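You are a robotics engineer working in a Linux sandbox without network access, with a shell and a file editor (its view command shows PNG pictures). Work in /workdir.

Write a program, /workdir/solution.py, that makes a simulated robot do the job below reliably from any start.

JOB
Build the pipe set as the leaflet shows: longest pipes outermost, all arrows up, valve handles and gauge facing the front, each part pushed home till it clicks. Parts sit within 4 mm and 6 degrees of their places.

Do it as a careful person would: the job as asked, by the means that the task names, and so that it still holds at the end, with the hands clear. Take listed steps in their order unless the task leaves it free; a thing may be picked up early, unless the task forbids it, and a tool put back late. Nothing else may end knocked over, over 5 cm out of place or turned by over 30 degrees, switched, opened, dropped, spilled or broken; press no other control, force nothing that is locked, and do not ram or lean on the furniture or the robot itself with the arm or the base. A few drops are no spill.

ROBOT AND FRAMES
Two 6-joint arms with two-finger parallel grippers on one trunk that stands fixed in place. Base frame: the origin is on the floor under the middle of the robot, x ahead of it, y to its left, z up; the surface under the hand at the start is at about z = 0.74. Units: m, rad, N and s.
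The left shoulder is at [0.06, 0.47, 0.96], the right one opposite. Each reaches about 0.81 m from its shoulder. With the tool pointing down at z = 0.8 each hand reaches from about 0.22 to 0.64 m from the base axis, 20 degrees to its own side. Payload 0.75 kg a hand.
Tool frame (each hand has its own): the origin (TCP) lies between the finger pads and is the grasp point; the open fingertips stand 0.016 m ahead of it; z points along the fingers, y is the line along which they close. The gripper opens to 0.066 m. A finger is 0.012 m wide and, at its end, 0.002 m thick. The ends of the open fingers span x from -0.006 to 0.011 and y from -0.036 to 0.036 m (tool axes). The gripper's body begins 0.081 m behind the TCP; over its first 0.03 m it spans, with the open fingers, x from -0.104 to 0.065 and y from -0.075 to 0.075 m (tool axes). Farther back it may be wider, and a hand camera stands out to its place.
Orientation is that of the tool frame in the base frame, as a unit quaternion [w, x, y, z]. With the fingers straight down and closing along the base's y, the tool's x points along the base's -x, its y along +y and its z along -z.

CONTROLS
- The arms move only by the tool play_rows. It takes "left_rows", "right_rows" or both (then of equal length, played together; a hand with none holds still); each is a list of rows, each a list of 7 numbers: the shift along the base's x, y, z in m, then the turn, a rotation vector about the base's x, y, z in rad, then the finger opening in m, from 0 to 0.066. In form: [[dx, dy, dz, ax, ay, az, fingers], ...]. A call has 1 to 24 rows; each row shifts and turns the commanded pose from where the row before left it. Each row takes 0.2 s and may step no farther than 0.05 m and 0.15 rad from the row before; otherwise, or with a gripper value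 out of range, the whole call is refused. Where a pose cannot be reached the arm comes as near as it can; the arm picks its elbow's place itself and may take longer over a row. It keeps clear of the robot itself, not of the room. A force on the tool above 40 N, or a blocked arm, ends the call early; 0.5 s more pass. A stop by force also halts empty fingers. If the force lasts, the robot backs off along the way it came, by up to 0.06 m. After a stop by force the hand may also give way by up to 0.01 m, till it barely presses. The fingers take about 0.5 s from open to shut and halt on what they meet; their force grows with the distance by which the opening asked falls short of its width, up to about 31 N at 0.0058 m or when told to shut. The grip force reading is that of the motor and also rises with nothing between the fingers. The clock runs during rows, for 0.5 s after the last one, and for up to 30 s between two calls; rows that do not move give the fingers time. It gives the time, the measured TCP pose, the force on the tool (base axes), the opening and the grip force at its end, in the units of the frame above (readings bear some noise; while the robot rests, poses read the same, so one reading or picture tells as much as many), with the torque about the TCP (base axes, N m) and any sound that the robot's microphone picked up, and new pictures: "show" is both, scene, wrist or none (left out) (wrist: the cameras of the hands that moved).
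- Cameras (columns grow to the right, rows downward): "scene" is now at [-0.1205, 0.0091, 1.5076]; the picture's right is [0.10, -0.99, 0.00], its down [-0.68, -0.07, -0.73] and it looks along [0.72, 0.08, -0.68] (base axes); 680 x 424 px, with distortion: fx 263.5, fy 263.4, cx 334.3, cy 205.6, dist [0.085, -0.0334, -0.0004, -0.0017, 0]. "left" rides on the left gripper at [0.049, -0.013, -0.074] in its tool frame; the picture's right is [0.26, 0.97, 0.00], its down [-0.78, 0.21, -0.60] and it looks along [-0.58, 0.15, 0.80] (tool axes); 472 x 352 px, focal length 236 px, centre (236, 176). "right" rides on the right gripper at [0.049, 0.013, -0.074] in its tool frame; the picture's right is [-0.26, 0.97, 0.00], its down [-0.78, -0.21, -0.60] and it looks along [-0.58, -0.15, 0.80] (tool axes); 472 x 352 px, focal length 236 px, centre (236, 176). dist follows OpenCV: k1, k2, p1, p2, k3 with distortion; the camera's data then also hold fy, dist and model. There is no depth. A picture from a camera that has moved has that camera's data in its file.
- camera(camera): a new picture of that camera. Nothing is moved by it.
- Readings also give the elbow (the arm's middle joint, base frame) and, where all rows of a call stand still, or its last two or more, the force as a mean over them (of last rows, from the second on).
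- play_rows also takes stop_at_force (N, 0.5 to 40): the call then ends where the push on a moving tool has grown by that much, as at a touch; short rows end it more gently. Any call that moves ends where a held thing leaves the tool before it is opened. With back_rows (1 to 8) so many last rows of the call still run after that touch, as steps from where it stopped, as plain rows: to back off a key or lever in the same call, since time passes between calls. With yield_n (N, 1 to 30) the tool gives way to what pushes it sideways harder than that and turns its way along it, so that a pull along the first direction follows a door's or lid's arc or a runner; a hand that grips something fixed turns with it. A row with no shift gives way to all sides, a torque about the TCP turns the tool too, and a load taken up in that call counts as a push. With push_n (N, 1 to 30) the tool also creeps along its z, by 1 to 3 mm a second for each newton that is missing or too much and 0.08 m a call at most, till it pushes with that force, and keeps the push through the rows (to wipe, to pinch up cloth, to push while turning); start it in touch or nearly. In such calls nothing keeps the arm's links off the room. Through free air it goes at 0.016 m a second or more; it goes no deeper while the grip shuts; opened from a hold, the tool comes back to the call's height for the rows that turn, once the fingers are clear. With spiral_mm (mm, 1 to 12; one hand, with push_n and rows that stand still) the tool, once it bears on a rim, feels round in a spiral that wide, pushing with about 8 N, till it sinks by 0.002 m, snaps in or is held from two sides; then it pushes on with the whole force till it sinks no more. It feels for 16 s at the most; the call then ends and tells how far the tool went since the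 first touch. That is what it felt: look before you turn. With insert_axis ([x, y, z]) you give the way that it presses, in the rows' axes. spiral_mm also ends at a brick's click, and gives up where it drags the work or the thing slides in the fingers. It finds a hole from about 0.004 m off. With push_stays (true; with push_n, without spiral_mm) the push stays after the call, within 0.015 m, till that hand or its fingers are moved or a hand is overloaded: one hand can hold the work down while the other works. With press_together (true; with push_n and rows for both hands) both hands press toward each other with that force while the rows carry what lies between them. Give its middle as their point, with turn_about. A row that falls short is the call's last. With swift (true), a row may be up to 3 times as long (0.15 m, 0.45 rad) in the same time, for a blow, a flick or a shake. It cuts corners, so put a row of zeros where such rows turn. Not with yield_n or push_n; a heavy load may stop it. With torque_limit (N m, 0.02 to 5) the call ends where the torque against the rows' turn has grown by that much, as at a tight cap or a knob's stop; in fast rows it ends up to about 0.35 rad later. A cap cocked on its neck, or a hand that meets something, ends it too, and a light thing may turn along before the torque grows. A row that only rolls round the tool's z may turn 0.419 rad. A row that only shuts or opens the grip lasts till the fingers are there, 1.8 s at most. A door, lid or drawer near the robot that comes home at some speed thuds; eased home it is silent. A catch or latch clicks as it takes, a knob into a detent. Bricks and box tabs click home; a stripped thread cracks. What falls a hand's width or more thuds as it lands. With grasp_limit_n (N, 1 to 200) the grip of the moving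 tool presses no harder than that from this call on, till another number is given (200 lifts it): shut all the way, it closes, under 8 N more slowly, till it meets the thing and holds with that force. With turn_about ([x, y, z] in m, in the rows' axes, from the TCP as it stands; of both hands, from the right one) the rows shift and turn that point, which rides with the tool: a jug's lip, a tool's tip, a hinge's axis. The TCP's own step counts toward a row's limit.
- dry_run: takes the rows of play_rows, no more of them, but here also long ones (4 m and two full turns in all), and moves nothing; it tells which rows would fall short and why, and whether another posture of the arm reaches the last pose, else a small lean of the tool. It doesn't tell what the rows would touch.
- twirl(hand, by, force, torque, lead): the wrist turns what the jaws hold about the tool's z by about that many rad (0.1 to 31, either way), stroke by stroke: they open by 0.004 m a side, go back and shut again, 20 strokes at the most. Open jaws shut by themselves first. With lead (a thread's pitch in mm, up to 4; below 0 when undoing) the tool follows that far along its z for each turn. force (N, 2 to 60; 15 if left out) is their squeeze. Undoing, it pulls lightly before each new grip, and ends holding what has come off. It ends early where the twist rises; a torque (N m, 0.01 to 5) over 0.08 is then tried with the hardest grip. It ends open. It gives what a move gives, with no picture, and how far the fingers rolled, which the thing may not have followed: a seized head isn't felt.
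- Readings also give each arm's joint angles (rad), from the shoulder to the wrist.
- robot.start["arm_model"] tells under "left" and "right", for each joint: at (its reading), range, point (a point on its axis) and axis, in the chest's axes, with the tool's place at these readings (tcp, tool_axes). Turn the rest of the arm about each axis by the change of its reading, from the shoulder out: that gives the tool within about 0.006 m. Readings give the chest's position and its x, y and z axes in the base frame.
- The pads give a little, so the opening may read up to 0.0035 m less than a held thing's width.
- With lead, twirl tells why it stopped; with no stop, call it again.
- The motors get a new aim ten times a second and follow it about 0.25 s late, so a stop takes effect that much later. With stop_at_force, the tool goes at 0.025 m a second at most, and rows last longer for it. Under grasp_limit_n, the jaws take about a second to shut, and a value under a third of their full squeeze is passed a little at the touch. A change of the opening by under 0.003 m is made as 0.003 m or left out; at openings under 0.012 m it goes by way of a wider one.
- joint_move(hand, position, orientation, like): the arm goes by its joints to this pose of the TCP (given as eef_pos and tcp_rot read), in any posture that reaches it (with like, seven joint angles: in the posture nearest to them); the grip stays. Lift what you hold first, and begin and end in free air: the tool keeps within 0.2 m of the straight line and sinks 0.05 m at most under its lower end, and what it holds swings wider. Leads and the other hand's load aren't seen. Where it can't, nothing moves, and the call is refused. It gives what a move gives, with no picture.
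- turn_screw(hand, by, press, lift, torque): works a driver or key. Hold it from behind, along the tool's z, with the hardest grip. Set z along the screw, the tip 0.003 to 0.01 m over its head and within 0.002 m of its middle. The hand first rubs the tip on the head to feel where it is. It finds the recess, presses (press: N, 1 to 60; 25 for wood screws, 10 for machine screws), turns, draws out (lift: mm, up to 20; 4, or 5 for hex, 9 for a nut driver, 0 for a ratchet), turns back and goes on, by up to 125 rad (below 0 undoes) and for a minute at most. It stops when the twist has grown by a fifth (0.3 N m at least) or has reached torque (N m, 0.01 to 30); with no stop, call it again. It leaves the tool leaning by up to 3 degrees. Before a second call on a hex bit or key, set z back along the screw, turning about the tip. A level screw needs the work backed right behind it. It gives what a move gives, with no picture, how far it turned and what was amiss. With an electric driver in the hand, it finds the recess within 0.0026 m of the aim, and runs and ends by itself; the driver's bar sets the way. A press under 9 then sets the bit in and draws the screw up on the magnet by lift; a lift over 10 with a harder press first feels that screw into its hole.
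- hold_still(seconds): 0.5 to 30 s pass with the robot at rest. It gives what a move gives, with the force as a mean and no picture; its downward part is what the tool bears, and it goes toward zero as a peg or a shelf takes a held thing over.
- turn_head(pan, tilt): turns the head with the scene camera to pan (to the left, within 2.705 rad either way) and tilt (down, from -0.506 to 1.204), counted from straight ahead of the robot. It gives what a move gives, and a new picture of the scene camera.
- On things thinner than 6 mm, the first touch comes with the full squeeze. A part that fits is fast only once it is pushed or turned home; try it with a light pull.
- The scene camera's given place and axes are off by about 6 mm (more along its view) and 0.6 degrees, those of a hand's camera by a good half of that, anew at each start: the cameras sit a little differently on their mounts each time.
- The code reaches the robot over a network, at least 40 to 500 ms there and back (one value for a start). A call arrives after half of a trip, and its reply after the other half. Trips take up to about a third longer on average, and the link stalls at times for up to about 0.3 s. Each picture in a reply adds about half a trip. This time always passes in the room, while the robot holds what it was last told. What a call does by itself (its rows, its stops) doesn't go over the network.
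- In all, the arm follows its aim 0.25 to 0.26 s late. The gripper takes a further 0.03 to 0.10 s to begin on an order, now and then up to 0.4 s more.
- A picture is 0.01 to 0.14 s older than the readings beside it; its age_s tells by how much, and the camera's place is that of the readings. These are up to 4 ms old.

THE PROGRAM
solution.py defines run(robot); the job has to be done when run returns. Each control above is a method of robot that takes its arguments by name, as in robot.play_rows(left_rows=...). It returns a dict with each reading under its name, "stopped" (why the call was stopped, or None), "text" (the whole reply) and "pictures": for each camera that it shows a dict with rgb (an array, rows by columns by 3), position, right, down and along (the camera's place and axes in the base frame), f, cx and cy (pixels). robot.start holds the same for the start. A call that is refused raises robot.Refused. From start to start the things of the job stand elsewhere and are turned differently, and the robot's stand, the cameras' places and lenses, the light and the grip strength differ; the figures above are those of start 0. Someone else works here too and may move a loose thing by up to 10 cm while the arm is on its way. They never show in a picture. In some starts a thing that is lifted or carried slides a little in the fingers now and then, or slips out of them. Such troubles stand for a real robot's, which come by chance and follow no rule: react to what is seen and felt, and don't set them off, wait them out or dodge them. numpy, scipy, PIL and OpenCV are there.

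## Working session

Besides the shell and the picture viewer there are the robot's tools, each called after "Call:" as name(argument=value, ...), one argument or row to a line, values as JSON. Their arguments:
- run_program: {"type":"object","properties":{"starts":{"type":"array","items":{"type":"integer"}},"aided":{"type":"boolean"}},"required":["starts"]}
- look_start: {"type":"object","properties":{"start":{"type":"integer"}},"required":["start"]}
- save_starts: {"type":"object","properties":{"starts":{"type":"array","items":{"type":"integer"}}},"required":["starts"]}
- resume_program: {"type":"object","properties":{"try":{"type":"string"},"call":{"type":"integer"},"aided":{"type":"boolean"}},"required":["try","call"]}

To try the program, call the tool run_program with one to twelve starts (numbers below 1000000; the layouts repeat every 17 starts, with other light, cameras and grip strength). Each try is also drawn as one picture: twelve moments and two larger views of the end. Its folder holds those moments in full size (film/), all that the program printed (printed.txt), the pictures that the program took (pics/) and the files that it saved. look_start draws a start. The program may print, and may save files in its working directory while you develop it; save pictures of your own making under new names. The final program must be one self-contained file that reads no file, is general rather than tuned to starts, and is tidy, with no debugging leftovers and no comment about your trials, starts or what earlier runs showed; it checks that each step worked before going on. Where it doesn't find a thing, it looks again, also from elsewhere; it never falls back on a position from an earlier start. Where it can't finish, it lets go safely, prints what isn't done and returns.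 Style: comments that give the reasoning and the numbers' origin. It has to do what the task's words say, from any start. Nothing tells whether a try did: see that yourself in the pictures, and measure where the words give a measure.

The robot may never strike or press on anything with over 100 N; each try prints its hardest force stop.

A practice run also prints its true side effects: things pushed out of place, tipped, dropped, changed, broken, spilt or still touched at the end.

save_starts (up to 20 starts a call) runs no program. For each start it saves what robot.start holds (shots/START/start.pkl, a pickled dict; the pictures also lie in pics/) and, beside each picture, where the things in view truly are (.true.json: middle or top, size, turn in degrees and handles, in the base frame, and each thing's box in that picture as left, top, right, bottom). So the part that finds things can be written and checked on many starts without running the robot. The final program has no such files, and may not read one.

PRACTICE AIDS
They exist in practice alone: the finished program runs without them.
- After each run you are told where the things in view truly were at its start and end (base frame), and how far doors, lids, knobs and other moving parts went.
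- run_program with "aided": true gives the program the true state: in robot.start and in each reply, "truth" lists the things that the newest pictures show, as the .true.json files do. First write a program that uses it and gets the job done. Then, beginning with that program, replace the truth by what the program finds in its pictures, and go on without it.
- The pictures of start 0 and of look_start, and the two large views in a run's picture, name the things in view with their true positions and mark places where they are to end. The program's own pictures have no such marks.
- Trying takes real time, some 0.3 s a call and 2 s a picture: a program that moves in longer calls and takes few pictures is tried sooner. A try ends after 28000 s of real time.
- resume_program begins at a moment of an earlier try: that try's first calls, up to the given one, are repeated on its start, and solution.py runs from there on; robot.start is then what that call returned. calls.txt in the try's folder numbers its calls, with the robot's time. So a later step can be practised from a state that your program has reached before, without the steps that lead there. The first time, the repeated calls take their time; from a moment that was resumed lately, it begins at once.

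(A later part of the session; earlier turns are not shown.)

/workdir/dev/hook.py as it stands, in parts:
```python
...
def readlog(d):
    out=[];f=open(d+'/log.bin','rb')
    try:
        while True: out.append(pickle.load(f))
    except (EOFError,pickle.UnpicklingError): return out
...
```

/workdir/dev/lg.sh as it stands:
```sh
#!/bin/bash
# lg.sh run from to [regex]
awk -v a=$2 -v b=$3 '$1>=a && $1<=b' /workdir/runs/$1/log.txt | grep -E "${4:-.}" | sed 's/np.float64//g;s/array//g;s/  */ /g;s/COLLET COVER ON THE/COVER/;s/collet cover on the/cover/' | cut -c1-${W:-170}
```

Call:
run_program(
  starts=[153,159,164,167,168,156,186,157,162,166,154,161],
  aided=true,
)

```text
start 153: the program ran to its end; ended at 1348 s after 587 calls; force stops 0; side effects: none; picture: runs/029_start153/film.png
truly, at the start (base frame, m): riser board middle [0.509, 0.032, 0.777], turned -94.0 degrees; red taped copper pipe middle [0.473, 0.438, 0.792], turned -109.0 degrees; blue taped copper pipe middle [0.441, 0.343, 0.786], turned -109.0 degrees; long copper pipe middle [0.55, 0.465, 0.804], turned -109.0 degrees; long plastic pipe middle [0.534, 0.417, 0.804], turned -109.0 degrees; red collet cover middle [0.368, 0.263, 0.747], turned 143.0 degrees; red collet cover middle [0.368, -0.039, 0.747], turned -54.0 degrees; blue collet cover middle [0.348, 0.456, 0.747], turned 124.0 degrees; blue collet cover middle [0.316, -0.276, 0.747], turned 38.0 degrees; red service valve middle [0.51, -0.298, 0.79], turned -82.0 degrees; blue service valve middle [0.53, -0.432, 0.79], turned -82.0 degrees; check valve middle [0.523, -0.385, 0.767], turned 76.0 degrees; push-on gauge middle [0.619, -0.429, 0.803], turned -82.0 degrees; red taped plastic pipe middle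 [0.518, 0.37, 0.786], turned -109.0 degrees; blue taped plastic pipe middle [0.489, 0.485, 0.792], turned -109.0 degrees; grey blanking plug middle [0.379, 0.029, 0.749], turned 173.0 degrees
truly, at the end (base frame, m): riser board middle [0.51, 0.032, 0.777], turned -94.0 degrees; red taped copper pipe middle [0.518, 0.077, 0.835], turned 96.0 degrees; blue taped copper pipe middle [0.512, -0.013, 0.829], turned 131.0 degrees; long copper pipe middle [0.523, 0.167, 0.847], turned -6.0 degrees; long plastic pipe middle [0.506, -0.103, 0.847], turned 170.0 degrees; red collet cover middle [0.523, 0.167, 0.817], turned 4.0 degrees; red collet cover middle [0.518, 0.077, 0.817], turned 50.0 degrees; blue collet cover middle [0.512, -0.013, 0.817], turned 19.0 degrees; blue collet cover middle [0.506, -0.103, 0.817], turned -105.0 degrees; red service valve middle [0.513, 0.077, 0.893], turned -93.0 degrees; blue service valve middle [0.507, -0.013, 0.881], turned -93.0 degrees; check valve middle [0.523, 0.167, 0.92], turned -86.0 degrees; push-on gauge middle [0.506, -0.103, 0.93], turned -92.0 degrees; red taped plastic pipe middle [0.518, 0.077, 0.945], turned 126.0 degrees; blue taped plastic pipe middle [0.512, -0.013, 0.939], turned 171.0 degrees; grey blanking plug middle [0.523, 0.167, 0.958], turned 87.0 degrees
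16 of 16 parts have clicked home.
END calls 587 sim 1348 cpu 164 real 1971 MB 203

start 159: the program ran to its end; ended at 1505 s after 600 calls; force stops 0; side effects: none; picture: runs/029_start159/film.png
truly, at the start (base frame, m): riser board middle [0.475, -0.014, 0.777], turned -90.0 degrees; red taped copper pipe middle [0.26, 0.34, 0.792], turned -108.0 degrees; blue taped copper pipe middle [0.229, 0.245, 0.786], turned -108.0 degrees; long copper pipe middle [0.337, 0.368, 0.804], turned -108.0 degrees; long plastic pipe middle [0.321, 0.321, 0.804], turned -108.0 degrees; red collet cover middle [0.276, -0.006, 0.747], turned -80.0 degrees; red collet cover middle [0.22, -0.327, 0.747], turned -41.0 degrees; blue collet cover middle [0.324, -0.067, 0.747], turned 28.0 degrees; blue collet cover middle [0.334, -0.194, 0.747], turned 86.0 degrees; red service valve middle [0.374, -0.292, 0.759], turned 23.0 degrees; blue service valve middle [0.354, -0.475, 0.79], turned -98.0 degrees; check valve middle [0.368, -0.408, 0.793], turned -98.0 degrees; push-on gauge middle [0.44, -0.497, 0.803], turned -98.0 degrees; red taped plastic pipe middle [0.306, 0.273, 0.786], turned -108.0 degrees; blue taped plastic pipe middle [0.276, 0.388, 0.792], turned -108.0 degrees; grey blanking plug middle [0.257, 0.078, 0.749], turned 129.0 degrees
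truly, at the end (base frame, m): riser board middle [0.476, -0.011, 0.777], turned -90.0 degrees; red taped copper pipe middle [0.481, 0.034, 0.835], turned 116.0 degrees; blue taped copper pipe middle [0.481, -0.056, 0.829], turned -52.0 degrees; long copper pipe middle [0.481, 0.124, 0.847], turned 6.0 degrees; long plastic pipe middle [0.482, -0.146, 0.847], turned -21.0 degrees; red collet cover middle [0.481, 0.124, 0.817], turned 50.0 degrees; red collet cover middle [0.481, 0.034, 0.817], turned -95.0 degrees; blue collet cover middle [0.481, -0.056, 0.817], turned -90.0 degrees; blue collet cover middle [0.482, -0.146, 0.817], turned -132.0 degrees; red service valve middle [0.477, 0.034, 0.893], turned -89.0 degrees; blue service valve middle [0.477, -0.056, 0.881], turned -88.0 degrees; check valve middle [0.481, 0.124, 0.92], turned 18.0 degrees; push-on gauge middle [0.482, -0.146, 0.93], turned -89.0 degrees; red taped plastic pipe middle [0.481, 0.034, 0.945], turned 141.0 degrees; blue taped plastic pipe middle [0.481, -0.056, 0.939], turned 126.0 degrees; grey blanking plug middle [0.481, 0.124, 0.958], turned 68.0 degrees
Looking again: the collet cover on the red taped copper pipe is not where it was.
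16 of 16 parts have clicked home.
END calls 600 sim 1505 cpu 168 real 2090 MB 203

start 164: the program ran to its end; ended at 1807 s after 665 calls; force stops 0; side effects: none; picture: runs/029_start164/film.png
truly, at the start (base frame, m): riser board middle [0.503, 0.028, 0.777], turned -88.0 degrees; red taped copper pipe middle [0.346, 0.405, 0.792], turned -123.0 degrees; blue taped copper pipe middle [0.291, 0.322, 0.786], turned -123.0 degrees; long copper pipe middle [0.427, 0.412, 0.804], turned -123.0 degrees; long plastic pipe middle [0.399, 0.37, 0.804], turned -123.0 degrees; red collet cover middle [0.356, -0.068, 0.747], turned 9.0 degrees; red collet cover middle [0.268, -0.133, 0.747], turned 57.0 degrees; blue collet cover middle [0.575, 0.279, 0.747], turned 67.0 degrees; blue collet cover middle [0.366, 0.161, 0.747], turned -95.0 degrees; red service valve middle [0.407, -0.287, 0.79], turned -120.0 degrees; blue service valve middle [0.306, -0.404, 0.76], turned 166.0 degrees; check valve middle [0.368, -0.326, 0.765], turned -114.0 degrees; push-on gauge middle [0.382, -0.429, 0.767], turned 170.0 degrees; red taped plastic pipe middle [0.372, 0.328, 0.786], turned -123.0 degrees; blue taped plastic pipe middle [0.373, 0.447, 0.792], turned -123.0 degrees; grey blanking plug middle [0.302, 0.091, 0.749], turned -150.0 degrees
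truly, at the end (base frame, m): riser board middle [0.501, 0.028, 0.777], turned -89.0 degrees; red taped copper pipe middle [0.505, 0.073, 0.835], turned 85.0 degrees; blue taped copper pipe middle [0.507, -0.017, 0.829], turned -42.0 degrees; long copper pipe middle [0.503, 0.163, 0.847], turned -126.0 degrees; long plastic pipe middle [0.509, -0.107, 0.847], turned 133.0 degrees; red collet cover middle [0.503, 0.163, 0.817], turned 45.0 degrees; red collet cover middle [0.505, 0.073, 0.817], turned 167.0 degrees; blue collet cover middle [0.507, -0.017, 0.817], turned 118.0 degrees; blue collet cover middle [0.509, -0.107, 0.817], turned -58.0 degrees; red service valve middle [0.5, 0.073, 0.893], turned -90.0 degrees; blue service valve middle [0.502, -0.018, 0.881], turned -88.0 degrees; check valve middle [0.503, 0.163, 0.92], turned -174.0 degrees; push-on gauge middle [0.509, -0.107, 0.93], turned -86.0 degrees; red taped plastic pipe middle [0.505, 0.073, 0.945], turned 106.0 degrees; blue taped plastic pipe middle [0.507, -0.017, 0.939], turned 107.0 degrees; grey blanking plug middle [0.503, 0.163, 0.958], turned -157.0 degrees
Looking again: the gauge did not click.
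16 of 16 parts have clicked home.
END calls 665 sim 1807 cpu 189 real 2387 MB 193

start 167: the program ran to its end; ended at 1539 s after 663 calls; force stops 0; side effects: none; picture: runs/029_start167/film.png
truly, at the start (base frame, m): riser board middle [0.469, -0.03, 0.777], turned -91.0 degrees; red taped copper pipe middle [0.369, 0.343, 0.792], turned -52.0 degrees; blue taped copper pipe middle [0.431, 0.265, 0.786], turned -52.0 degrees; long copper pipe middle [0.388, 0.422, 0.804], turned -52.0 degrees; long plastic pipe middle [0.419, 0.383, 0.804], turned -52.0 degrees; red collet cover middle [0.339, 0.072, 0.747], turned 59.0 degrees; red collet cover middle [0.35, -0.111, 0.747], turned -50.0 degrees; blue collet cover middle [0.353, -0.252, 0.747], turned 132.0 degrees; blue collet cover middle [0.598, -0.173, 0.747], turned -55.0 degrees; red service valve middle [0.307, -0.354, 0.79], turned -75.0 degrees; blue service valve middle [0.374, -0.516, 0.762], turned -35.0 degrees; check valve middle [0.329, -0.418, 0.793], turned -75.0 degrees; push-on gauge middle [0.43, -0.472, 0.803], turned -75.0 degrees; red taped plastic pipe middle [0.45, 0.343, 0.786], turned -52.0 degrees; blue taped plastic pipe middle [0.338, 0.382, 0.792], turned -52.0 degrees; grey blanking plug middle [0.258, 0.385, 0.749], turned 47.0 degrees
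truly, at the end (base frame, m): riser board middle [0.468, -0.029, 0.777], turned -90.0 degrees; red taped copper pipe middle [0.474, 0.016, 0.835], turned 158.0 degrees; blue taped copper pipe middle [0.473, -0.074, 0.829], turned -163.0 degrees; long copper pipe middle [0.474, 0.106, 0.847], turned -58.0 degrees; long plastic pipe middle [0.472, -0.164, 0.847], turned -85.0 degrees; red collet cover middle [0.474, 0.106, 0.817], turned -166.0 degrees; red collet cover middle [0.474, 0.016, 0.817], turned -38.0 degrees; blue collet cover middle [0.473, -0.074, 0.817], turned -168.0 degrees; blue collet cover middle [0.472, -0.164, 0.817], turned -30.0 degrees; red service valve middle [0.469, 0.016, 0.893], turned -90.0 degrees; blue service valve middle [0.468, -0.074, 0.881], turned -91.0 degrees; check valve middle [0.474, 0.106, 0.92], turned 40.0 degrees; push-on gauge middle [0.472, -0.164, 0.93], turned -90.0 degrees; red taped plastic pipe middle [0.474, 0.016, 0.945], turned -18.0 degrees; blue taped plastic pipe middle [0.473, -0.074, 0.939], turned 9.0 degrees; grey blanking plug middle [0.474, 0.106, 0.958], turned 124.0 degrees
16 of 16 parts have clicked home.
END calls 663 sim 1539 cpu 189 real 2154 MB 208

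start 168: the program ran to its end; ended at 1469 s after 611 calls; force stops 0; side effects: none; picture: runs/029_start168/film.png
truly, at the start (base frame, m): riser board middle [0.445, 0.005, 0.777], turned -90.0 degrees; red taped copper pipe middle [0.456, 0.411, 0.792], turned -106.0 degrees; blue taped copper pipe middle [0.428, 0.315, 0.786], turned -106.0 degrees; long copper pipe middle [0.531, 0.441, 0.804], turned -106.0 degrees; long plastic pipe middle [0.517, 0.393, 0.804], turned -106.0 degrees; red collet cover middle [0.354, 0.277, 0.747], turned 161.0 degrees; red collet cover middle [0.29, -0.119, 0.747], turned -161.0 degrees; blue collet cover middle [0.554, 0.085, 0.747], turned 11.0 degrees; blue collet cover middle [0.597, -0.111, 0.747], turned -122.0 degrees; red service valve middle [0.432, -0.254, 0.79], turned -106.0 degrees; blue service valve middle [0.393, -0.385, 0.79], turned -106.0 degrees; check valve middle [0.395, -0.32, 0.767], turned -62.0 degrees; push-on gauge middle [0.475, -0.419, 0.803], turned -106.0 degrees; red taped plastic pipe middle [0.503, 0.345, 0.786], turned -106.0 degrees; blue taped plastic pipe middle [0.47, 0.459, 0.792], turned -106.0 degrees; grey blanking plug middle [0.498, 0.238, 0.749], turned -108.0 degrees
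truly, at the end (base frame, m): riser board middle [0.443, 0.007, 0.777], turned -89.0 degrees; red taped copper pipe middle [0.447, 0.052, 0.835], turned 81.0 degrees; blue taped copper pipe middle [0.449, -0.038, 0.829], turned -20.0 degrees; long copper pipe middle [0.446, 0.142, 0.847], turned -122.0 degrees; long plastic pipe middle [0.45, -0.128, 0.847], turned 127.0 degrees; red collet cover middle [0.446, 0.142, 0.817], turned 124.0 degrees; red collet cover middle [0.447, 0.052, 0.817], turned -56.0 degrees; blue collet cover middle [0.449, -0.038, 0.817], turned 43.0 degrees; blue collet cover middle [0.45, -0.128, 0.817], turned 151.0 degrees; red service valve middle [0.443, 0.052, 0.893], turned -89.0 degrees; blue service valve middle [0.444, -0.038, 0.881], turned -90.0 degrees; check valve middle [0.446, 0.142, 0.92], turned 151.0 degrees; push-on gauge middle [0.45, -0.128, 0.93], turned -88.0 degrees; red taped plastic pipe middle [0.447, 0.052, 0.945], turned 115.0 degrees; blue taped plastic pipe middle [0.449, -0.038, 0.939], turned 111.0 degrees; grey blanking plug middle [0.446, 0.142, 0.958], turned 104.0 degrees
Looking again: the check valve is not where it was.
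Looking again: the part has slipped out.
16 of 16 parts have clicked home.
END calls 611 sim 1469 cpu 173 real 2037 MB 212

start 156: the program ran to its end; ended at 1899 s after 709 calls; force stops 0; side effects: none; picture: runs/029_start156/film.png
truly, at the start (base frame, m): riser board middle [0.495, 0.02, 0.777], turned -90.0 degrees; red taped copper pipe middle [0.404, 0.411, 0.792], turned -61.0 degrees; blue taped copper pipe middle [0.452, 0.323, 0.786], turned -61.0 degrees; long copper pipe middle [0.436, 0.486, 0.804], turned -61.0 degrees; long plastic pipe middle [0.46, 0.442, 0.804], turned -61.0 degrees; red collet cover middle [0.368, 0.069, 0.747], turned -46.0 degrees; red collet cover middle [0.322, -0.154, 0.747], turned -156.0 degrees; blue collet cover middle [0.617, 0.068, 0.747], turned 164.0 degrees; blue collet cover middle [0.365, 0.127, 0.747], turned 34.0 degrees; red service valve middle [0.401, -0.171, 0.754], turned 86.0 degrees; blue service valve middle [0.364, -0.455, 0.759], turned -113.0 degrees; check valve middle [0.365, -0.337, 0.793], turned -79.0 degrees; push-on gauge middle [0.462, -0.398, 0.803], turned -79.0 degrees; red taped plastic pipe middle [0.484, 0.398, 0.786], turned -61.0 degrees; blue taped plastic pipe middle [0.379, 0.455, 0.792], turned -61.0 degrees; grey blanking plug middle [0.413, 0.191, 0.749], turned -68.0 degrees
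truly, at the end (base frame, m): riser board middle [0.496, 0.019, 0.777], turned -90.0 degrees; red taped copper pipe middle [0.501, 0.064, 0.835], turned -141.0 degrees; blue taped copper pipe middle [0.501, -0.026, 0.829], turned -171.0 degrees; long copper pipe middle [0.501, 0.154, 0.847], turned 64.0 degrees; long plastic pipe middle [0.501, -0.116, 0.847], turned 3.0 degrees; red collet cover middle [0.501, 0.154, 0.817], turned -141.0 degrees; red collet cover middle [0.501, 0.064, 0.817], turned -87.0 degrees; blue collet cover middle [0.501, -0.116, 0.817], turned -83.0 degrees; blue collet cover middle [0.501, -0.026, 0.817], turned 9.0 degrees; red service valve middle [0.496, 0.064, 0.893], turned -90.0 degrees; blue service valve middle [0.496, -0.026, 0.881], turned -90.0 degrees; check valve middle [0.501, 0.154, 0.92], turned 16.0 degrees; push-on gauge middle [0.501, -0.116, 0.93], turned -88.0 degrees; red taped plastic pipe middle [0.501, 0.064, 0.945], turned -149.0 degrees; blue taped plastic pipe middle [0.501, -0.026, 0.939], turned 161.0 degrees; grey blanking plug middle [0.501, 0.154, 0.958], turned 92.0 degrees
Looking again: the long plastic pipe caught on the rim.
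Looking again: the collet cover on the long plastic pipe is not where it was.
Looking again: the blue service valve caught on the rim.
16 of 16 parts have clicked home.
END calls 709 sim 1898 cpu 198 real 2532 MB 205

start 186: the program ran to its end; ended at 1549 s after 632 calls; force stops 0; side effects: none; picture: runs/029_start186/film.png
truly, at the start (base frame, m): riser board middle [0.571, 0.005, 0.777], turned 97.0 degrees; red taped copper pipe middle [0.48, 0.42, 0.792], turned -100.0 degrees; blue taped copper pipe middle [0.463, 0.321, 0.786], turned -100.0 degrees; long copper pipe middle [0.552, 0.459, 0.804], turned -100.0 degrees; long plastic pipe middle [0.543, 0.409, 0.804], turned -100.0 degrees; red collet cover middle [0.343, 0.193, 0.747], turned 37.0 degrees; red collet cover middle [0.347, -0.204, 0.747], turned -134.0 degrees; blue collet cover middle [0.368, 0.415, 0.747], turned -4.0 degrees; blue collet cover middle [0.448, 0.055, 0.747], turned 103.0 degrees; red service valve middle [0.463, -0.283, 0.79], turned -83.0 degrees; blue service valve middle [0.478, -0.461, 0.761], turned -55.0 degrees; check valve middle [0.49, -0.387, 0.767], turned 58.0 degrees; push-on gauge middle [0.569, -0.416, 0.803], turned -83.0 degrees; red taped plastic pipe middle [0.535, 0.36, 0.786], turned -100.0 degrees; blue taped plastic pipe middle [0.489, 0.469, 0.792], turned -100.0 degrees; grey blanking plug middle [0.459, 0.58, 0.749], turned -163.0 degrees
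truly, at the end (base frame, m): riser board middle [0.572, 0.007, 0.777], turned 97.0 degrees; red taped copper pipe middle [0.572, -0.038, 0.835], turned 165.0 degrees; blue taped copper pipe middle [0.561, 0.051, 0.829], turned -17.0 degrees; long copper pipe middle [0.584, -0.128, 0.847], turned 101.0 degrees; long plastic pipe middle [0.549, 0.14, 0.847], turned -161.0 degrees; red collet cover middle [0.572, -0.038, 0.817], turned 144.0 degrees; red collet cover middle [0.584, -0.128, 0.817], turned 99.0 degrees; blue collet cover middle [0.561, 0.051, 0.817], turned -73.0 degrees; blue collet cover middle [0.549, 0.14, 0.817], turned -149.0 degrees; red service valve middle [0.577, -0.038, 0.893], turned 98.0 degrees; blue service valve middle [0.565, 0.051, 0.881], turned 96.0 degrees; check valve middle [0.584, -0.128, 0.92], turned -115.0 degrees; push-on gauge middle [0.55, 0.14, 0.93], turned 97.0 degrees; red taped plastic pipe middle [0.572, -0.038, 0.945], turned -161.0 degrees; blue taped plastic pipe middle [0.561, 0.051, 0.939], turned 139.0 degrees; grey blanking plug middle [0.584, -0.128, 0.958], turned 42.0 degrees
16 of 16 parts have clicked home.
END calls 632 sim 1549 cpu 164 real 2183 MB 207

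start 157: the program ran to its end; ended at 2946 s after 1158 calls; force stops 0; side effects: none; picture: runs/029_start157/film.png
truly, at the start (base frame, m): riser board middle [0.555, 0.0, 0.777], turned 93.0 degrees; red taped copper pipe middle [0.348, 0.237, 0.792], turned -70.0 degrees; blue taped copper pipe middle [0.382, 0.143, 0.786], turned -70.0 degrees; long copper pipe middle [0.391, 0.306, 0.804], turned -70.0 degrees; long plastic pipe middle [0.408, 0.259, 0.804], turned -70.0 degrees; red collet cover middle [0.334, 0.025, 0.747], turned -102.0 degrees; red collet cover middle [0.297, -0.311, 0.747], turned -11.0 degrees; blue collet cover middle [0.366, -0.073, 0.747], turned -20.0 degrees; blue collet cover middle [0.29, -0.055, 0.747], turned 91.0 degrees; red service valve middle [0.403, -0.224, 0.754], turned 84.0 degrees; blue service valve middle [0.39, -0.413, 0.79], turned -91.0 degrees; check valve middle [0.377, -0.358, 0.765], turned 83.0 degrees; push-on gauge middle [0.478, -0.425, 0.803], turned -91.0 degrees; red taped plastic pipe middle [0.426, 0.212, 0.786], turned -70.0 degrees; blue taped plastic pipe middle [0.331, 0.284, 0.792], turned -70.0 degrees; grey blanking plug middle [0.459, 0.452, 0.749], turned 19.0 degrees
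truly, at the end (base frame, m): riser board middle [0.542, 0.014, 0.777], turned 91.0 degrees; red taped copper pipe middle [0.537, -0.031, 0.835], turned 106.0 degrees; blue taped copper pipe middle [0.536, 0.059, 0.829], turned -165.0 degrees; long copper pipe middle [0.539, -0.121, 0.847], turned -147.0 degrees; long plastic pipe middle [0.535, 0.149, 0.847], turned -23.0 degrees; red collet cover middle [0.539, -0.121, 0.817], turned -140.0 degrees; red collet cover middle [0.537, -0.031, 0.817], turned -127.0 degrees; blue collet cover middle [0.535, 0.149, 0.817], turned -88.0 degrees; blue collet cover middle [0.536, 0.059, 0.817], turned -152.0 degrees; red service valve middle [0.542, -0.031, 0.893], turned 91.0 degrees; blue service valve middle [0.541, 0.059, 0.881], turned 91.0 degrees; check valve middle [0.539, -0.121, 0.92], turned 20.0 degrees; push-on gauge middle [0.535, 0.149, 0.93], turned 91.0 degrees; red taped plastic pipe middle [0.537, -0.031, 0.945], turned 63.0 degrees; blue taped plastic pipe middle [0.536, 0.059, 0.939], turned 136.0 degrees; grey blanking plug middle [0.539, -0.121, 0.958], turned 179.0 degrees
Looking again: the red taped copper pipe is held another way than planned.
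Looking again: the blue taped copper pipe is not where it was.
Looking again: neither hand can take the long plastic pipe to its place.
Looking again: neither hand can take the long plastic pipe to its place.
Looking again: neither hand can take the long plastic pipe to its place.
Looking again: the long plastic pipe did not click.
Looking again: the long plastic pipe is held another way than planned.
Looking again: the long plastic pipe is not where it was.
Looking again: the part has slipped out.
Looking again: the red taped plastic pipe did not click.
Looking again: the red taped plastic pipe did not click.
Looking again: the red taped plastic pipe is not where it was.
Looking again: the red taped plastic pipe did not click.
Looking again: the red taped plastic pipe did not click.
Looking again: the red taped plastic pipe is not where it was.
Looking again: the blue taped plastic pipe is not where it was.
Looking again: the fingers were stopped short of the blue taped plastic pipe.
16 of 16 parts have clicked home.
END calls 1158 sim 2946 cpu 405 real 3838 MB 336

start 162: the program ran to its end; ended at 1713 s after 683 calls; force stops 0; side effects: none; picture: runs/029_start162/film.png
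truly, at the start (base frame, m): riser board middle [0.548, -0.051, 0.777], turned 4.0 degrees; red taped copper pipe middle [0.437, 0.422, 0.792], turned -71.0 degrees; blue taped copper pipe middle [0.47, 0.328, 0.786], turned -71.0 degrees; long copper pipe middle [0.48, 0.491, 0.804], turned -71.0 degrees; long plastic pipe middle [0.497, 0.443, 0.804], turned -71.0 degrees; red collet cover middle [0.45, 0.102, 0.747], turned 56.0 degrees; red collet cover middle [0.524, -0.174, 0.747], turned -37.0 degrees; blue collet cover middle [0.329, 0.375, 0.747], turned -145.0 degrees; blue collet cover middle [0.541, 0.076, 0.747], turned 173.0 degrees; red service valve middle [0.322, -0.181, 0.754], turned 46.0 degrees; blue service valve middle [0.289, -0.38, 0.79], turned -100.0 degrees; check valve middle [0.306, -0.314, 0.793], turned -100.0 degrees; push-on gauge middle [0.351, -0.4, 0.767], turned -40.0 degrees; red taped plastic pipe middle [0.514, 0.396, 0.786], turned -71.0 degrees; blue taped plastic pipe middle [0.42, 0.469, 0.792], turned -71.0 degrees; grey blanking plug middle [0.34, 0.291, 0.749], turned 106.0 degrees
truly, at the end (base frame, m): riser board middle [0.448, -0.055, 0.777], turned -1.0 degrees; red taped copper pipe middle [0.403, -0.05, 0.835], turned -177.0 degrees; blue taped copper pipe middle [0.493, -0.051, 0.829], turned 172.0 degrees; long copper pipe middle [0.313, -0.049, 0.847], turned 3.0 degrees; long plastic pipe middle [0.583, -0.052, 0.847], turned -24.0 degrees; red collet cover middle [0.313, -0.049, 0.817], turned -57.0 degrees; red collet cover middle [0.403, -0.05, 0.817], turned 82.0 degrees; blue collet cover middle [0.493, -0.051, 0.817], turned 63.0 degrees; blue collet cover middle [0.583, -0.052, 0.817],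 turned -109.0 degrees; red service valve middle [0.403, -0.055, 0.893], turned 1.0 degrees; blue service valve middle [0.493, -0.056, 0.881], turned -1.0 degrees; check valve middle [0.313, -0.049, 0.92], turned -92.0 degrees; push-on gauge middle [0.583, -0.052, 0.93], turned 0.0 degrees; red taped plastic pipe middle [0.403, -0.05, 0.945], turned -22.0 degrees; blue taped plastic pipe middle [0.493, -0.051, 0.939], turned 146.0 degrees; grey blanking plug middle [0.313, -0.049, 0.958], turned 64.0 degrees
16 of 16 parts have clicked home.
END calls 683 sim 1713 cpu 214 real 2372 MB 208

start 166: the program ran to its end; ended at 1627 s after 672 calls; force stops 0; side effects: none; picture: runs/029_start166/film.png
truly, at the start (base frame, m): riser board middle [0.618, -0.071, 0.777], turned -159.0 degrees; red taped copper pipe middle [0.422, 0.274, 0.792], turned -77.0 degrees; blue taped copper pipe middle [0.443, 0.177, 0.786], turned -77.0 degrees; long copper pipe middle [0.473, 0.337, 0.804], turned -77.0 degrees; long plastic pipe middle [0.484, 0.288, 0.804], turned -77.0 degrees; red collet cover middle [0.308, 0.305, 0.747], turned -105.0 degrees; red collet cover middle [0.309, -0.116, 0.747], turned -39.0 degrees; blue collet cover middle [0.595, 0.121, 0.747], turned -114.0 degrees; blue collet cover middle [0.444, 0.087, 0.747], turned 79.0 degrees; red service valve middle [0.521, -0.303, 0.79], turned -105.0 degrees; blue service valve middle [0.485, -0.434, 0.79], turned -105.0 degrees; check valve middle [0.507, -0.37, 0.793], turned -105.0 degrees; push-on gauge middle [0.568, -0.467, 0.803], turned -105.0 degrees; red taped plastic pipe middle [0.495, 0.239, 0.786], turned -77.0 degrees; blue taped plastic pipe middle [0.411,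 0.323, 0.792], turned -77.0 degrees; grey blanking plug middle [0.281, 0.002, 0.749], turned -178.0 degrees
truly, at the end (base frame, m): riser board middle [0.435, -0.189, 0.777], turned -155.0 degrees; red taped copper pipe middle [0.478, -0.174, 0.835], turned -172.0 degrees; blue taped copper pipe middle [0.396, -0.213, 0.829], turned -151.0 degrees; long copper pipe middle [0.559, -0.136, 0.847], turned -70.0 degrees; long plastic pipe middle [0.315, -0.251, 0.847], turned 148.0 degrees; red collet cover middle [0.478, -0.174, 0.817], turned -52.0 degrees; red collet cover middle [0.559, -0.136, 0.817], turned 118.0 degrees; blue collet cover middle [0.396, -0.213, 0.817], turned 150.0 degrees; blue collet cover middle [0.315, -0.251, 0.817], turned 28.0 degrees; red service valve middle [0.476, -0.17, 0.893], turned -155.0 degrees; blue service valve middle [0.394, -0.208, 0.881], turned -155.0 degrees; check valve middle [0.559, -0.136, 0.92], turned 28.0 degrees; push-on gauge middle [0.315, -0.251, 0.93], turned -154.0 degrees; red taped plastic pipe middle [0.478, -0.174, 0.945], turned 174.0 degrees; blue taped plastic pipe middle [0.396, -0.212, 0.939], turned 4.0 degrees; grey blanking plug middle [0.559, -0.136, 0.958], turned -114.0 degrees
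Looking again: the red taped plastic pipe caught on the rim.
16 of 16 parts have clicked home.
END calls 672 sim 1627 cpu 204 real 2340 MB 195

start 154: the program ran to its end; ended at 1797 s after 679 calls; force stops 0; side effects: none; picture: runs/029_start154/film.png
truly, at the start (base frame, m): riser board middle [0.397, 0.035, 0.777], turned -91.0 degrees; red taped copper pipe middle [0.23, 0.384, 0.792], turned -88.0 degrees; blue taped copper pipe middle [0.233, 0.284, 0.786], turned -88.0 degrees; long copper pipe middle [0.293, 0.436, 0.804], turned -88.0 degrees; long plastic pipe middle [0.294, 0.386, 0.804], turned -88.0 degrees; red collet cover middle [0.293, 0.15, 0.747], turned -35.0 degrees; red collet cover middle [0.523, -0.175, 0.747], turned 43.0 degrees; blue collet cover middle [0.385, 0.367, 0.747], turned 31.0 degrees; blue collet cover middle [0.278, 0.001, 0.747], turned 64.0 degrees; red service valve middle [0.274, -0.243, 0.759], turned 66.0 degrees; blue service valve middle [0.216, -0.456, 0.759], turned -145.0 degrees; check valve middle [0.257, -0.352, 0.793], turned -96.0 degrees; push-on gauge middle [0.332, -0.439, 0.803], turned -96.0 degrees; red taped plastic pipe middle [0.296, 0.336, 0.786], turned -88.0 degrees; blue taped plastic pipe middle [0.229, 0.434, 0.792], turned -88.0 degrees; grey blanking plug middle [0.366, 0.292, 0.749], turned 76.0 degrees
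truly, at the end (base frame, m): riser board middle [0.396, 0.036, 0.777], turned -91.0 degrees; red taped copper pipe middle [0.401, 0.081, 0.835], turned 92.0 degrees; blue taped copper pipe middle [0.4, -0.009, 0.829], turned 42.0 degrees; long copper pipe middle [0.403, 0.171, 0.847], turned 47.0 degrees; long plastic pipe middle [0.398, -0.099, 0.847], turned -49.0 degrees; red collet cover middle [0.403, 0.171, 0.817], turned 135.0 degrees; red collet cover middle [0.401, 0.081, 0.817], turned 117.0 degrees; blue collet cover middle [0.4, -0.009, 0.817], turned 119.0 degrees; blue collet cover middle [0.398, -0.099, 0.817], turned 60.0 degrees; red service valve middle [0.397, 0.081, 0.893], turned -92.0 degrees; blue service valve middle [0.395, -0.009, 0.881], turned -91.0 degrees; check valve middle [0.403, 0.171, 0.92], turned 157.0 degrees; push-on gauge middle [0.398, -0.099, 0.93], turned -90.0 degrees; red taped plastic pipe middle [0.401, 0.081, 0.945], turned 114.0 degrees; blue taped plastic pipe middle [0.4, -0.009, 0.939], turned 144.0 degrees; grey blanking plug middle [0.403, 0.171, 0.958], turned 95.0 degrees
Looking again: the collet cover on the blue taped copper pipe is not where it was.
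Looking again: the blue service valve lies another way than planned.
Looking again: the blue service valve is held another way than planned.
16 of 16 parts have clicked home.
END calls 679 sim 1797 cpu 204 real 2396 MB 288

start 161: the program ran to its end; ended at 1830 s after 680 calls; force stops 0; side effects: none; picture: runs/029_start161/film.png
truly, at the start (base frame, m): riser board middle [0.495, 0.02, 0.777], turned -90.0 degrees; red taped copper pipe middle [0.388, 0.386, 0.792], turned -78.0 degrees; blue taped copper pipe middle [0.409, 0.289, 0.786], turned -78.0 degrees; long copper pipe middle [0.44, 0.449, 0.804], turned -78.0 degrees; long plastic pipe middle [0.451, 0.4, 0.804], turned -78.0 degrees; red collet cover middle [0.579, 0.038, 0.747], turned 50.0 degrees; red collet cover middle [0.314, -0.155, 0.747], turned -19.0 degrees; blue collet cover middle [0.32, 0.201, 0.747], turned 116.0 degrees; blue collet cover middle [0.261, -0.037, 0.747], turned -12.0 degrees; red service valve middle [0.399, -0.176, 0.754], turned 84.0 degrees; blue service valve middle [0.456, -0.414, 0.79], turned -115.0 degrees; check valve middle [0.489, -0.354, 0.793], turned -115.0 degrees; push-on gauge middle [0.533, -0.46, 0.803], turned -115.0 degrees; red taped plastic pipe middle [0.461, 0.351, 0.786], turned -78.0 degrees; blue taped plastic pipe middle [0.378, 0.435, 0.792], turned -78.0 degrees; grey blanking plug middle [0.346, -0.02, 0.749], turned -114.0 degrees
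truly, at the end (base frame, m): riser board middle [0.482, -0.022, 0.777], turned -84.0 degrees; red taped copper pipe middle [0.483, 0.024, 0.835], turned 128.0 degrees; blue taped copper pipe middle [0.492, -0.066, 0.829], turned 160.0 degrees; long copper pipe middle [0.474, 0.113, 0.847], turned -91.0 degrees; long plastic pipe middle [0.501, -0.155, 0.847], turned -157.0 degrees; red collet cover middle [0.474, 0.113, 0.817], turned 27.0 degrees; red collet cover middle [0.483, 0.024, 0.817], turned -102.0 degrees; blue collet cover middle [0.492, -0.066, 0.817], turned 64.0 degrees; blue collet cover middle [0.501, -0.155, 0.817], turned -56.0 degrees; red service valve middle [0.478, 0.023, 0.893], turned -83.0 degrees; blue service valve middle [0.487, -0.066, 0.881], turned -86.0 degrees; check valve middle [0.474, 0.113, 0.92], turned -6.0 degrees; push-on gauge middle [0.501, -0.155, 0.93], turned -82.0 degrees; red taped plastic pipe middle [0.483, 0.024, 0.945], turned -53.0 degrees; blue taped plastic pipe middle [0.492, -0.066, 0.939], turned -174.0 degrees; grey blanking plug middle [0.474, 0.113, 0.958], turned 102.0 degrees
16 of 16 parts have clicked home.
END calls 680 sim 1830 cpu 238 real 2503 MB 206
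```

```bash
cd /workdir/dev; W=190 ./lg.sh 029_start157 0 420 'TROUBLE|^ *[0-9]+ +[0-9]+s [A-Z]|way round|search|found|reject|brush|width|edge|board' | cut -c1-190 | head -120
```

```text
 25 53s way round peg board [2.1 5. ] FLIPPED
 25 53s way round red service valve 207.47 
 25 53s way round check valve [11.7 6.2] 
 25 53s way round blue service valve 553.17 
 25 53s way round gauge [10. 28.4] FLIPPED
 25 53s way round long copper pipe 9989.29 
 25 53s way round long plastic pipe 2081.96 
 25 53s way round blue taped plastic pipe 1824.4 
 25 53s way round red taped copper pipe 4061.42 
 25 53s way round red taped plastic pipe [11.8 5.5] 
 25 53s way round blue taped copper pipe [14.1 4.4] 
 25 53s way round peg board [5.7 2.1] 
 25 53s edge 0.24
 32 102s way round red taped copper pipe 16540.09 
 32 102s RED TAPED COPPER PIPE pick left 2.26 pitch 45 at [ 0. 0. 60.] q [-1.1 0.4 2.2 1.1 0.9 -2.4]
 39 118s width 11.9 15.0 33.1
 41 121s RED TAPED COPPER PIPE seat left 2.15 pitch 42 at [-4.3 -3.5 64.3] q [-0.8 1. 0.8 0.1 0.6 -0.1]
 44 132s support board [563. 835.] 0.67
 44 132s way round red taped copper pipe -6344.68 FLIPPED
 44 132s TROUBLE the red taped copper pipe is held another way than planned
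 54 161s search 0 3 [('pipe stand', ([ 38., 107.]))]
 54 161s reject pipe stand [380.9 159.8 751.1] 0.14 0.48 -0.14
 54 161s reject pipe stand [380.9 159.9 751. ] 0.14 0.52 -0.19
 54 161s found []
 54 161s RED TAPED COPPER PIPE take_over right 4.4 pitch 2 at [ 0. 0. 60.] q [ 0.5 0.8 1.3 1.5 1.5 -0.5]
 65 190s width 13.4 15.0 33.0
 69 195s RED TAPED COPPER PIPE take_over left 5.79 pitch 39 at [ 0. -0. 82.] q [-0.7 0.5 1.6 -0.9 0.8 2. ]
 80 226s width 12.8 15.0 33.2
 84 231s RED TAPED COPPER PIPE seat left 1.53 pitch -45 at [ 0.6 -1.7 81.6] q [-0.9 0.9 0.9 0.4 0.6 2.5]
 91 254s support board [ 770. 1029.] 0.75
 91 254s way round red taped copper pipe 8895.73 
 93 257s support board [ 784. 1079.] 0.73
 101 269s support board [1019. 1364.] 0.75
 109 294s TROUBLE the blue taped copper pipe is not where it was
 117 320s search 0 3 [('pipe stand', ([165., 359.])), ('blue taped copper pipe', ([ 14., 159.])), ('long copper pipe', ([ 40., 140.])), ('long plastic pipe', ([ 41., 214.])), ('red taped pla
 117 320s way round long copper pipe 4463.47 
 117 320s way round blue taped copper pipe [15.1 4.8] 
 117 320s reject blue taped plastic pipe [339.9 266.1 790.9] 0.25 0.45 6.01
 117 320s way round blue taped plastic pipe 901.82 
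 117 320s reject long plastic pipe [339.8 266.1 779.1] 0.12 0.45 -17.78
 117 320s reject long plastic pipe [339.2 266.4 778.9] 0.13 0.46 -17.99
 117 320s way round red taped plastic pipe [16. 6.1] 
 117 320s found [('pipe stand', ([400.6, 211.9, 751. ])), ('blue taped copper pipe', ([402.6, 130.3, 785.7])), ('long copper pipe', ([397.3, 293.4, 801.4])), ('red taped plastic pipe', ([339
 121 335s search 1 5 [('long plastic pipe', None)]
 121 335s found []
 125 348s search 2 7 [('long plastic pipe', None)]
 125 348s found []
 130 364s search 3 9 [('long plastic pipe', None)]
 130 364s reject long plastic pipe [723.7 58.3 799.2] 0.12 0.45 2.75
 130 364s found []
 134 376s search 4 11 [('long plastic pipe', None)]
 134 376s found []
 138 393s search 5 13 [('long plastic pipe', None)]
 138 393s found []
 143 408s search 6 15 [('long plastic pipe', None)]
 143 408s reject long plastic pipe [702.4 263.8 744.3] 0.32 0.47 -0.59
 143 408s reject long plastic pipe [704.3 239.8 745. ] 0.36 0.42 0.39
 143 408s reject long plastic pipe [700.7 274.7 745. ] 0.31 0.47 0.52
 143 408s reject long plastic pipe [701.5 271.1 744.5] 0.3 0.44 0.27
 143 408s found []
 150 434s search 7 17 [('long plastic pipe', None)]
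 150 434s reject long plastic pipe [704. 240. 745.1] 0.36 0.44 0.36
 150 434s reject long plastic pipe [700. 286.2 744.5] 0.36 0.47 0.12
 150 434s reject long plastic pipe [704. 239.7 745.3] 0.36 0.43 0.67
 150 434s way round long plastic pipe 1274.98 
 150 434s found [('long plastic pipe', ([697.5, 302.5, 745.7]))]
 156 458s way round blue taped copper pipe [19.7 6.6] 
 156 458s BLUE TAPED COPPER PIPE pick left 0.87 pitch 30 at [ 0. 0. 48.] q [-1. 0.6 1.6 0.7 0.9 -1.9]
 161 470s width 13.2 15.0 33.1
 163 472s BLUE TAPED COPPER PIPE seat left 1.1 pitch 34 at [-0. 1.1 46.5] q [-0.6 0.9 1.1 -0.5 0.7 0.9]
 167 485s support board [ 759. 1032.] 0.73
 167 485s way round blue taped copper pipe [20.3 4.6] 
 169 488s support board [732. 988.] 0.74
 177 500s support board [ 927. 1259.] 0.74
 184 519s way round long copper pipe 22397.21 
 184 519s LONG COPPER PIPE pick left 5.81 pitch 45 at [-0. -0. 95.] q [-0.1 0.4 2.1 -1. 1. 2.3]
 191 532s width 12.5 15.0 33.0
 193 535s LONG COPPER PIPE take_over right 5.38 pitch -49 at [-0. 0. 62.] q [0.9 0.7 1.3 0.9 0.8 2. ]
 202 555s width 13.4 15.0 32.9
 206 560s LONG COPPER PIPE seat right 1.21 pitch -75 at [ 0.2 0.6 62.7] q [ 0.8 0.8 1.6 -2.1 0.9 -0.6]
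 213 586s support board [363. 487.] 0.74
 213 586s way round long copper pipe 40183.74 
 215 590s support board [350. 472.] 0.74
 217 593s support board [349. 469.] 0.74
 219 596s support board [347. 460.] 0.75
 227 607s support board [550. 740.] 0.74
 236 636s way round long plastic pipe 1439.43 
 236 636s TROUBLE neither hand can take the long plastic pipe to its place
 244 658s search 0 3 [('long plastic pipe', ([106., 223.]))]
 244 658s found []
 250 678s way round long plastic pipe 1177.83 
 250 678s TROUBLE neither hand can take the long plastic pipe to its place
 258 704s search 0 3 [('long plastic pipe', ([105., 233.]))]
 258 704s found []
 264 724s way round long plastic pipe 22.97 
 264 724s TROUBLE neither hand can take the long plastic pipe to its place
 271 744s search 0 3 [('long plastic pipe', ([106., 230.]))]
 271 744s way round long plastic pipe 473.1 
 271 744s found [('long plastic pipe', ([437.4, 201.3, 813.4]))]
 276 762s way round long plastic pipe 477.73 
 276 762s LONG PLASTIC PIPE pick left 0.84 pitch 30 at [ 0. 0. 62.] q [-0.8 0.5 1.7 0.7 1. -1.9]
 284 782s width 13.4 15.0 32.7
 286 785s LONG PLASTIC PIPE seat left 1.83 pitch 32 at [-1.1 0.2 63.2] q [-0.5 0.7 1.3 -0.6 0.9 1.2]
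 290 800s support board [566. 801.] 0.71
 290 800s way round long plastic pipe 3092.46 
 292 804s support board [555. 781.] 0.71
 294 807s support board [551. 774.] 0.71
 307 825s TROUBLE the long plastic pipe did not click
 315 841s search 0 3 []
 315 841s found []
 315 841s LONG PLASTIC PIPE seat left 2.6 pitch 32 at [-1.1 -0.1 64.2] q [-0.5 0.7 1.3 -0.6 0.9 1.2]
 319 857s support board [431. 579.] 0.74
 319 857s way round long plastic pipe -4914.54 FLIPPED
 319 857s TROUBLE the long plastic pipe is held another way than planned
 327 874s search 0 3 []
 327 874s found []
 327 874s LONG PLASTIC PIPE set_down left 1.09 pitch 51 at [-0.4 -0.2 60.9] q [ 0.1 0.6 2.1 -1.5 0.9 2.1]
 343 915s TROUBLE the long plastic pipe is not where it was
 352 940s search 0 3 [('long plastic pipe', ([ 9., 349.])), ('blue taped plastic pipe', ([47., 95.]))]
 352 940s way round long plastic pipe 1191.48 
```

```bash
cd /workdir/dev; cat tr.py; W=200 ./lg.sh 029_start157 26 46; python3 tr.py 029_start157 'pipe' 0 60 | cut -c1-220 | head -60
```

```text
"""tr.py run name from to: truth of a thing call by call"""
import hook,sys,re
L=hook.readlog('/workdir/runs/'+sys.argv[1]);last={}
for x in L:
  if int(sys.argv[3])<=x[0]<=int(sys.argv[4]):
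    for t in x[3].get('truth') or []:
        if re.search(sys.argv[2],t['name']):
            s=(t['centre'],t['yaw'],t['tilt'])
            if s!=last.get(t['name']): print(x[0],t['name'][:12],*s,x[3].get('heard') or '')
            last[t['name']]=s
 32 102s support red taped copper pipe [151. 220.] 0.68
 32 102s way round red taped copper pipe 16540.09 
 32 102s inspect 2 [ 0.9 -0.2 -0.1] [0. 0.3 0. ]
 32 102s RED TAPED COPPER PIPE pick left 2.26 pitch 45 at [ 0. 0. 60.] q [-1.1 0.4 2.2 1.1 0.9 -2.4]
 35 112s refit [ 3.1 2.1 -2.7] [-0.4 0.6 0. ] [56. 54. 52. 29. 51. 52. 54. 10.] [101. 127.]
 35 112s support red taped copper pipe [101. 127.] 0.79
 38 117s at [-0. 0.4 0.8 0.1 0.1 0. ] [-1.1 0.2 -3.9]
 39 118s width 11.9 15.0 33.1
 41 121s refit [6.4 0.8 0.1] [-0.4 -3.3 0.4] [27. 27. 18. 25. 19. 25. 7. -9.] [ 92. 172.]
 41 121s RED TAPED COPPER PIPE seat left 2.15 pitch 42 at [-4.3 -3.5 64.3] q [-0.8 1. 0.8 0.1 0.6 -0.1]
 42 127s watch 0.81
 44 132s refit [ 1.5 -0.1 -3.1] [-0.3 6.4 0.3] [ 27. 18. 21. 22. 19. 19. -16. -11.] [ 86. 169.]
 44 132s measure (([ 0.1, 0. , 0.8, 0.4, 4.5, -0.5]), 0.49) (([ 3.3, -1.6, -0.9, 0.1, -0.6, -0.4]), 0.66)
 44 132s support board [563. 835.] 0.67
 44 132s refit [0. 0. 0.] [ 0. 0. -0.] [40. 40. 31. 23. 25. 29. 12. -5.] [121. 232.]
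 44 132s support red taped copper pipe [121. 232.] 0.52
 44 132s way round red taped copper pipe -6344.68 FLIPPED
 44 132s miss [ -0.2 -5.5 135.4 -0.6 172.1 13.1]
 44 132s TROUBLE the red taped copper pipe is held another way than planned
0 red taped co [0.348, 0.237, 0.792] -70.0 0 
0 blue taped c [0.382, 0.143, 0.786] -70.0 0 
0 long copper  [0.391, 0.306, 0.804] -70.0 0 
0 long plastic [0.408, 0.259, 0.804] -70.0 0 
0 red taped pl [0.426, 0.212, 0.786] -70.0 0 
0 blue taped p [0.331, 0.284, 0.792] -70.0 0 
39 red taped co [0.348, 0.236, 0.793] -77.0 1 
39 blue taped c [0.383, 0.143, 0.786] -70.0 0 
40 red taped co [0.348, 0.236, 0.799] -74.0 2 
42 red taped co [0.546, -0.036, 0.855] -144.0 11 
42 blue taped c [0.403, 0.125, 0.786] -66.0 0 
42 long copper  [0.401, 0.288, 0.804] -66.0 0 
42 long plastic [0.421, 0.242, 0.804] -66.0 0 
42 red taped pl [0.441, 0.196, 0.786] -66.0 0 
42 blue taped p [0.342, 0.262, 0.792] -66.0 0 
43 red taped co [0.547, -0.036, 0.855] -144.0 11 
44 red taped co [0.547, -0.036, 0.855] -144.0 12 
46 red taped co [0.306, 0.378, 1.012] -125.0 39 
47 red taped co [0.306, 0.378, 1.011] -125.0 39 
49 red taped co [0.305, 0.379, 1.011] -125.0 39 
55 red taped co [0.304, 0.379, 1.011] -125.0 39 
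56 red taped co [0.292, 0.056, 1.043] -19.0 121 
57 red taped co [0.419, -0.059, 0.954] -7.0 96 
59 red taped co [0.419, -0.06, 0.954] -7.0 96 
```

View /workdir/runs/029_start157/film.png

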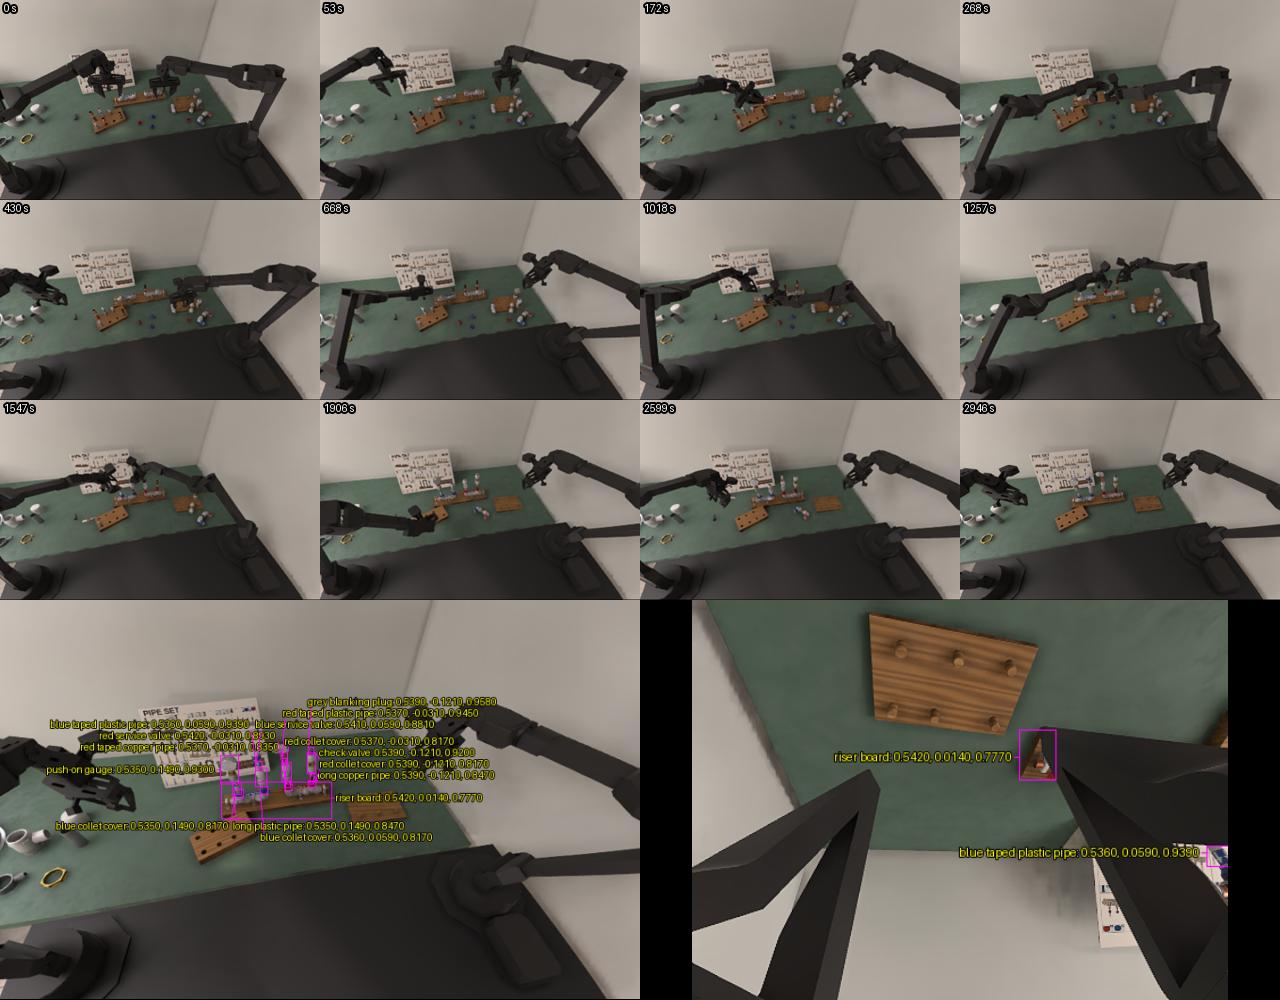

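```bash
cd /workdir/dev; python3 endchk.py '029_*'; cat endchk.py; cat > /tmp/a.py <<'E'
import hook,sys
L=hook.readlog('/workdir/runs/029_start157')
for x in L:
    if 37<=x[0]<=42:
        r=x[3];print(x[0],x[1],r['left_eef_pos'],r['left_ft_force'],r['left_gripper_width'],r['left_gripper_force'],r.get('heard'),r['stopped'],[ (t['centre'],t['tilt']) for t in r['truth'] if t['name']=='red taped copper pipe'])
E
PYTHONPATH=. python3 /tmp/a.py; python3 rp.py 029_start157 25 35,41,44 2 1.4
```

```text
53 max tilt 90 [] link []
54 max tilt 180 [] link []
56 max tilt 105 [] link []
57 max tilt 133 [] link []
59 max tilt 94 [] link []
61 max tilt 151 [] link []
62 max tilt 141 [] link []
64 max tilt 158 [] link []
66 max tilt 86 [] link []
67 max tilt 108 [] link []
68 max tilt 121 [] link []
86 max tilt 139 [] link []
{'name', 'foot_top_z', 'yaw', 'tilt', 'size', 'centre'}
"""last truth of every thing in aided runs: tilt, and the largest tilt ever seen"""
import hook,glob,sys
for d in sorted(sum((glob.glob('/workdir/runs/'+g) for g in sys.argv[1].split(',')),[])):
    last={};mx=0;keys=set()
    for x in hook.readlog(d):
        ts=x[3].get('truth') or []
        for t in ts:
            k=t['name']+(('%d'%(t['centre'][1]*25)) if 'cover' in t['name'] else '')
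            if 'cover' not in t['name'] or abs(t['centre'][2]-.817)<.002: last[k]=t
            mx=max(mx,t.get('tilt',0));keys|=set(t)
    print(d[-2:],'max tilt',mx,[(k,t['tilt']) for k,t in last.items() if t.get('tilt',0)>3], 'link' , [ (t['centre'][2],t['yaw']-last['riser board']['yaw']) for k,t in last.items() if 'link' in k])
print(keys)
37 play_rows [0.3433, 0.2342, 0.8024] [-3.3, 3.8, 3.0] 0.0279 0.0 None None [([0.348, 0.237, 0.792], 0)]
38 play_rows [0.3446, 0.2328, 0.8031] [-0.6, 0.0, -4.9] 0.0279 0.1 None None [([0.348, 0.237, 0.792], 0)]
39 play_rows [0.3451, 0.2322, 0.8039] [-2.1, 2.7, -0.5] 0.0119 33.1 None None [([0.348, 0.236, 0.793], 1)]
40 play_rows [0.3458, 0.2318, 0.8386] [-0.6, 0.2, -6.6] 0.011 33.3 None None [([0.348, 0.236, 0.799], 2)]
41 play_rows [0.3459, 0.2316, 0.8388] [-1.2, 0.3, -6.4] 0.011 32.8 None None [([0.348, 0.236, 0.799], 2)]
42 play_rows [0.5543, -0.049, 0.9021] [-14.5, 15.6, 0.5] 0.0108 33.1 None None [([0.546, -0.036, 0.855], 11)]
DIVERGED at 34 play_rows ['left_rows', 'show'] play_rows ['left_rows']Traceback (most recent call last):
  File "/workdir/dev/rp.py", line 38, in <module>
    finally: sheet(sum(ims.values(),[]),'/workdir/v/a.png',int(sys.argv[4]) if len(sys.argv)>4 else 2)
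             ~~~~~^^^^^^^^^^^^^^^^^^^^^^^^^^^^^^^^^^^^^^^^^^^^^^^^^^^^^^^^^^^^^^^^^^^^^^^^^^^^^^^^^^^^
  File "/workdir/dev/sheet.py", line 4, in sheet
    h=max(i.shape[0] for i in ims);w=max(i.shape[1] for i in ims)
ValueError: max() iterable argument is empty
```

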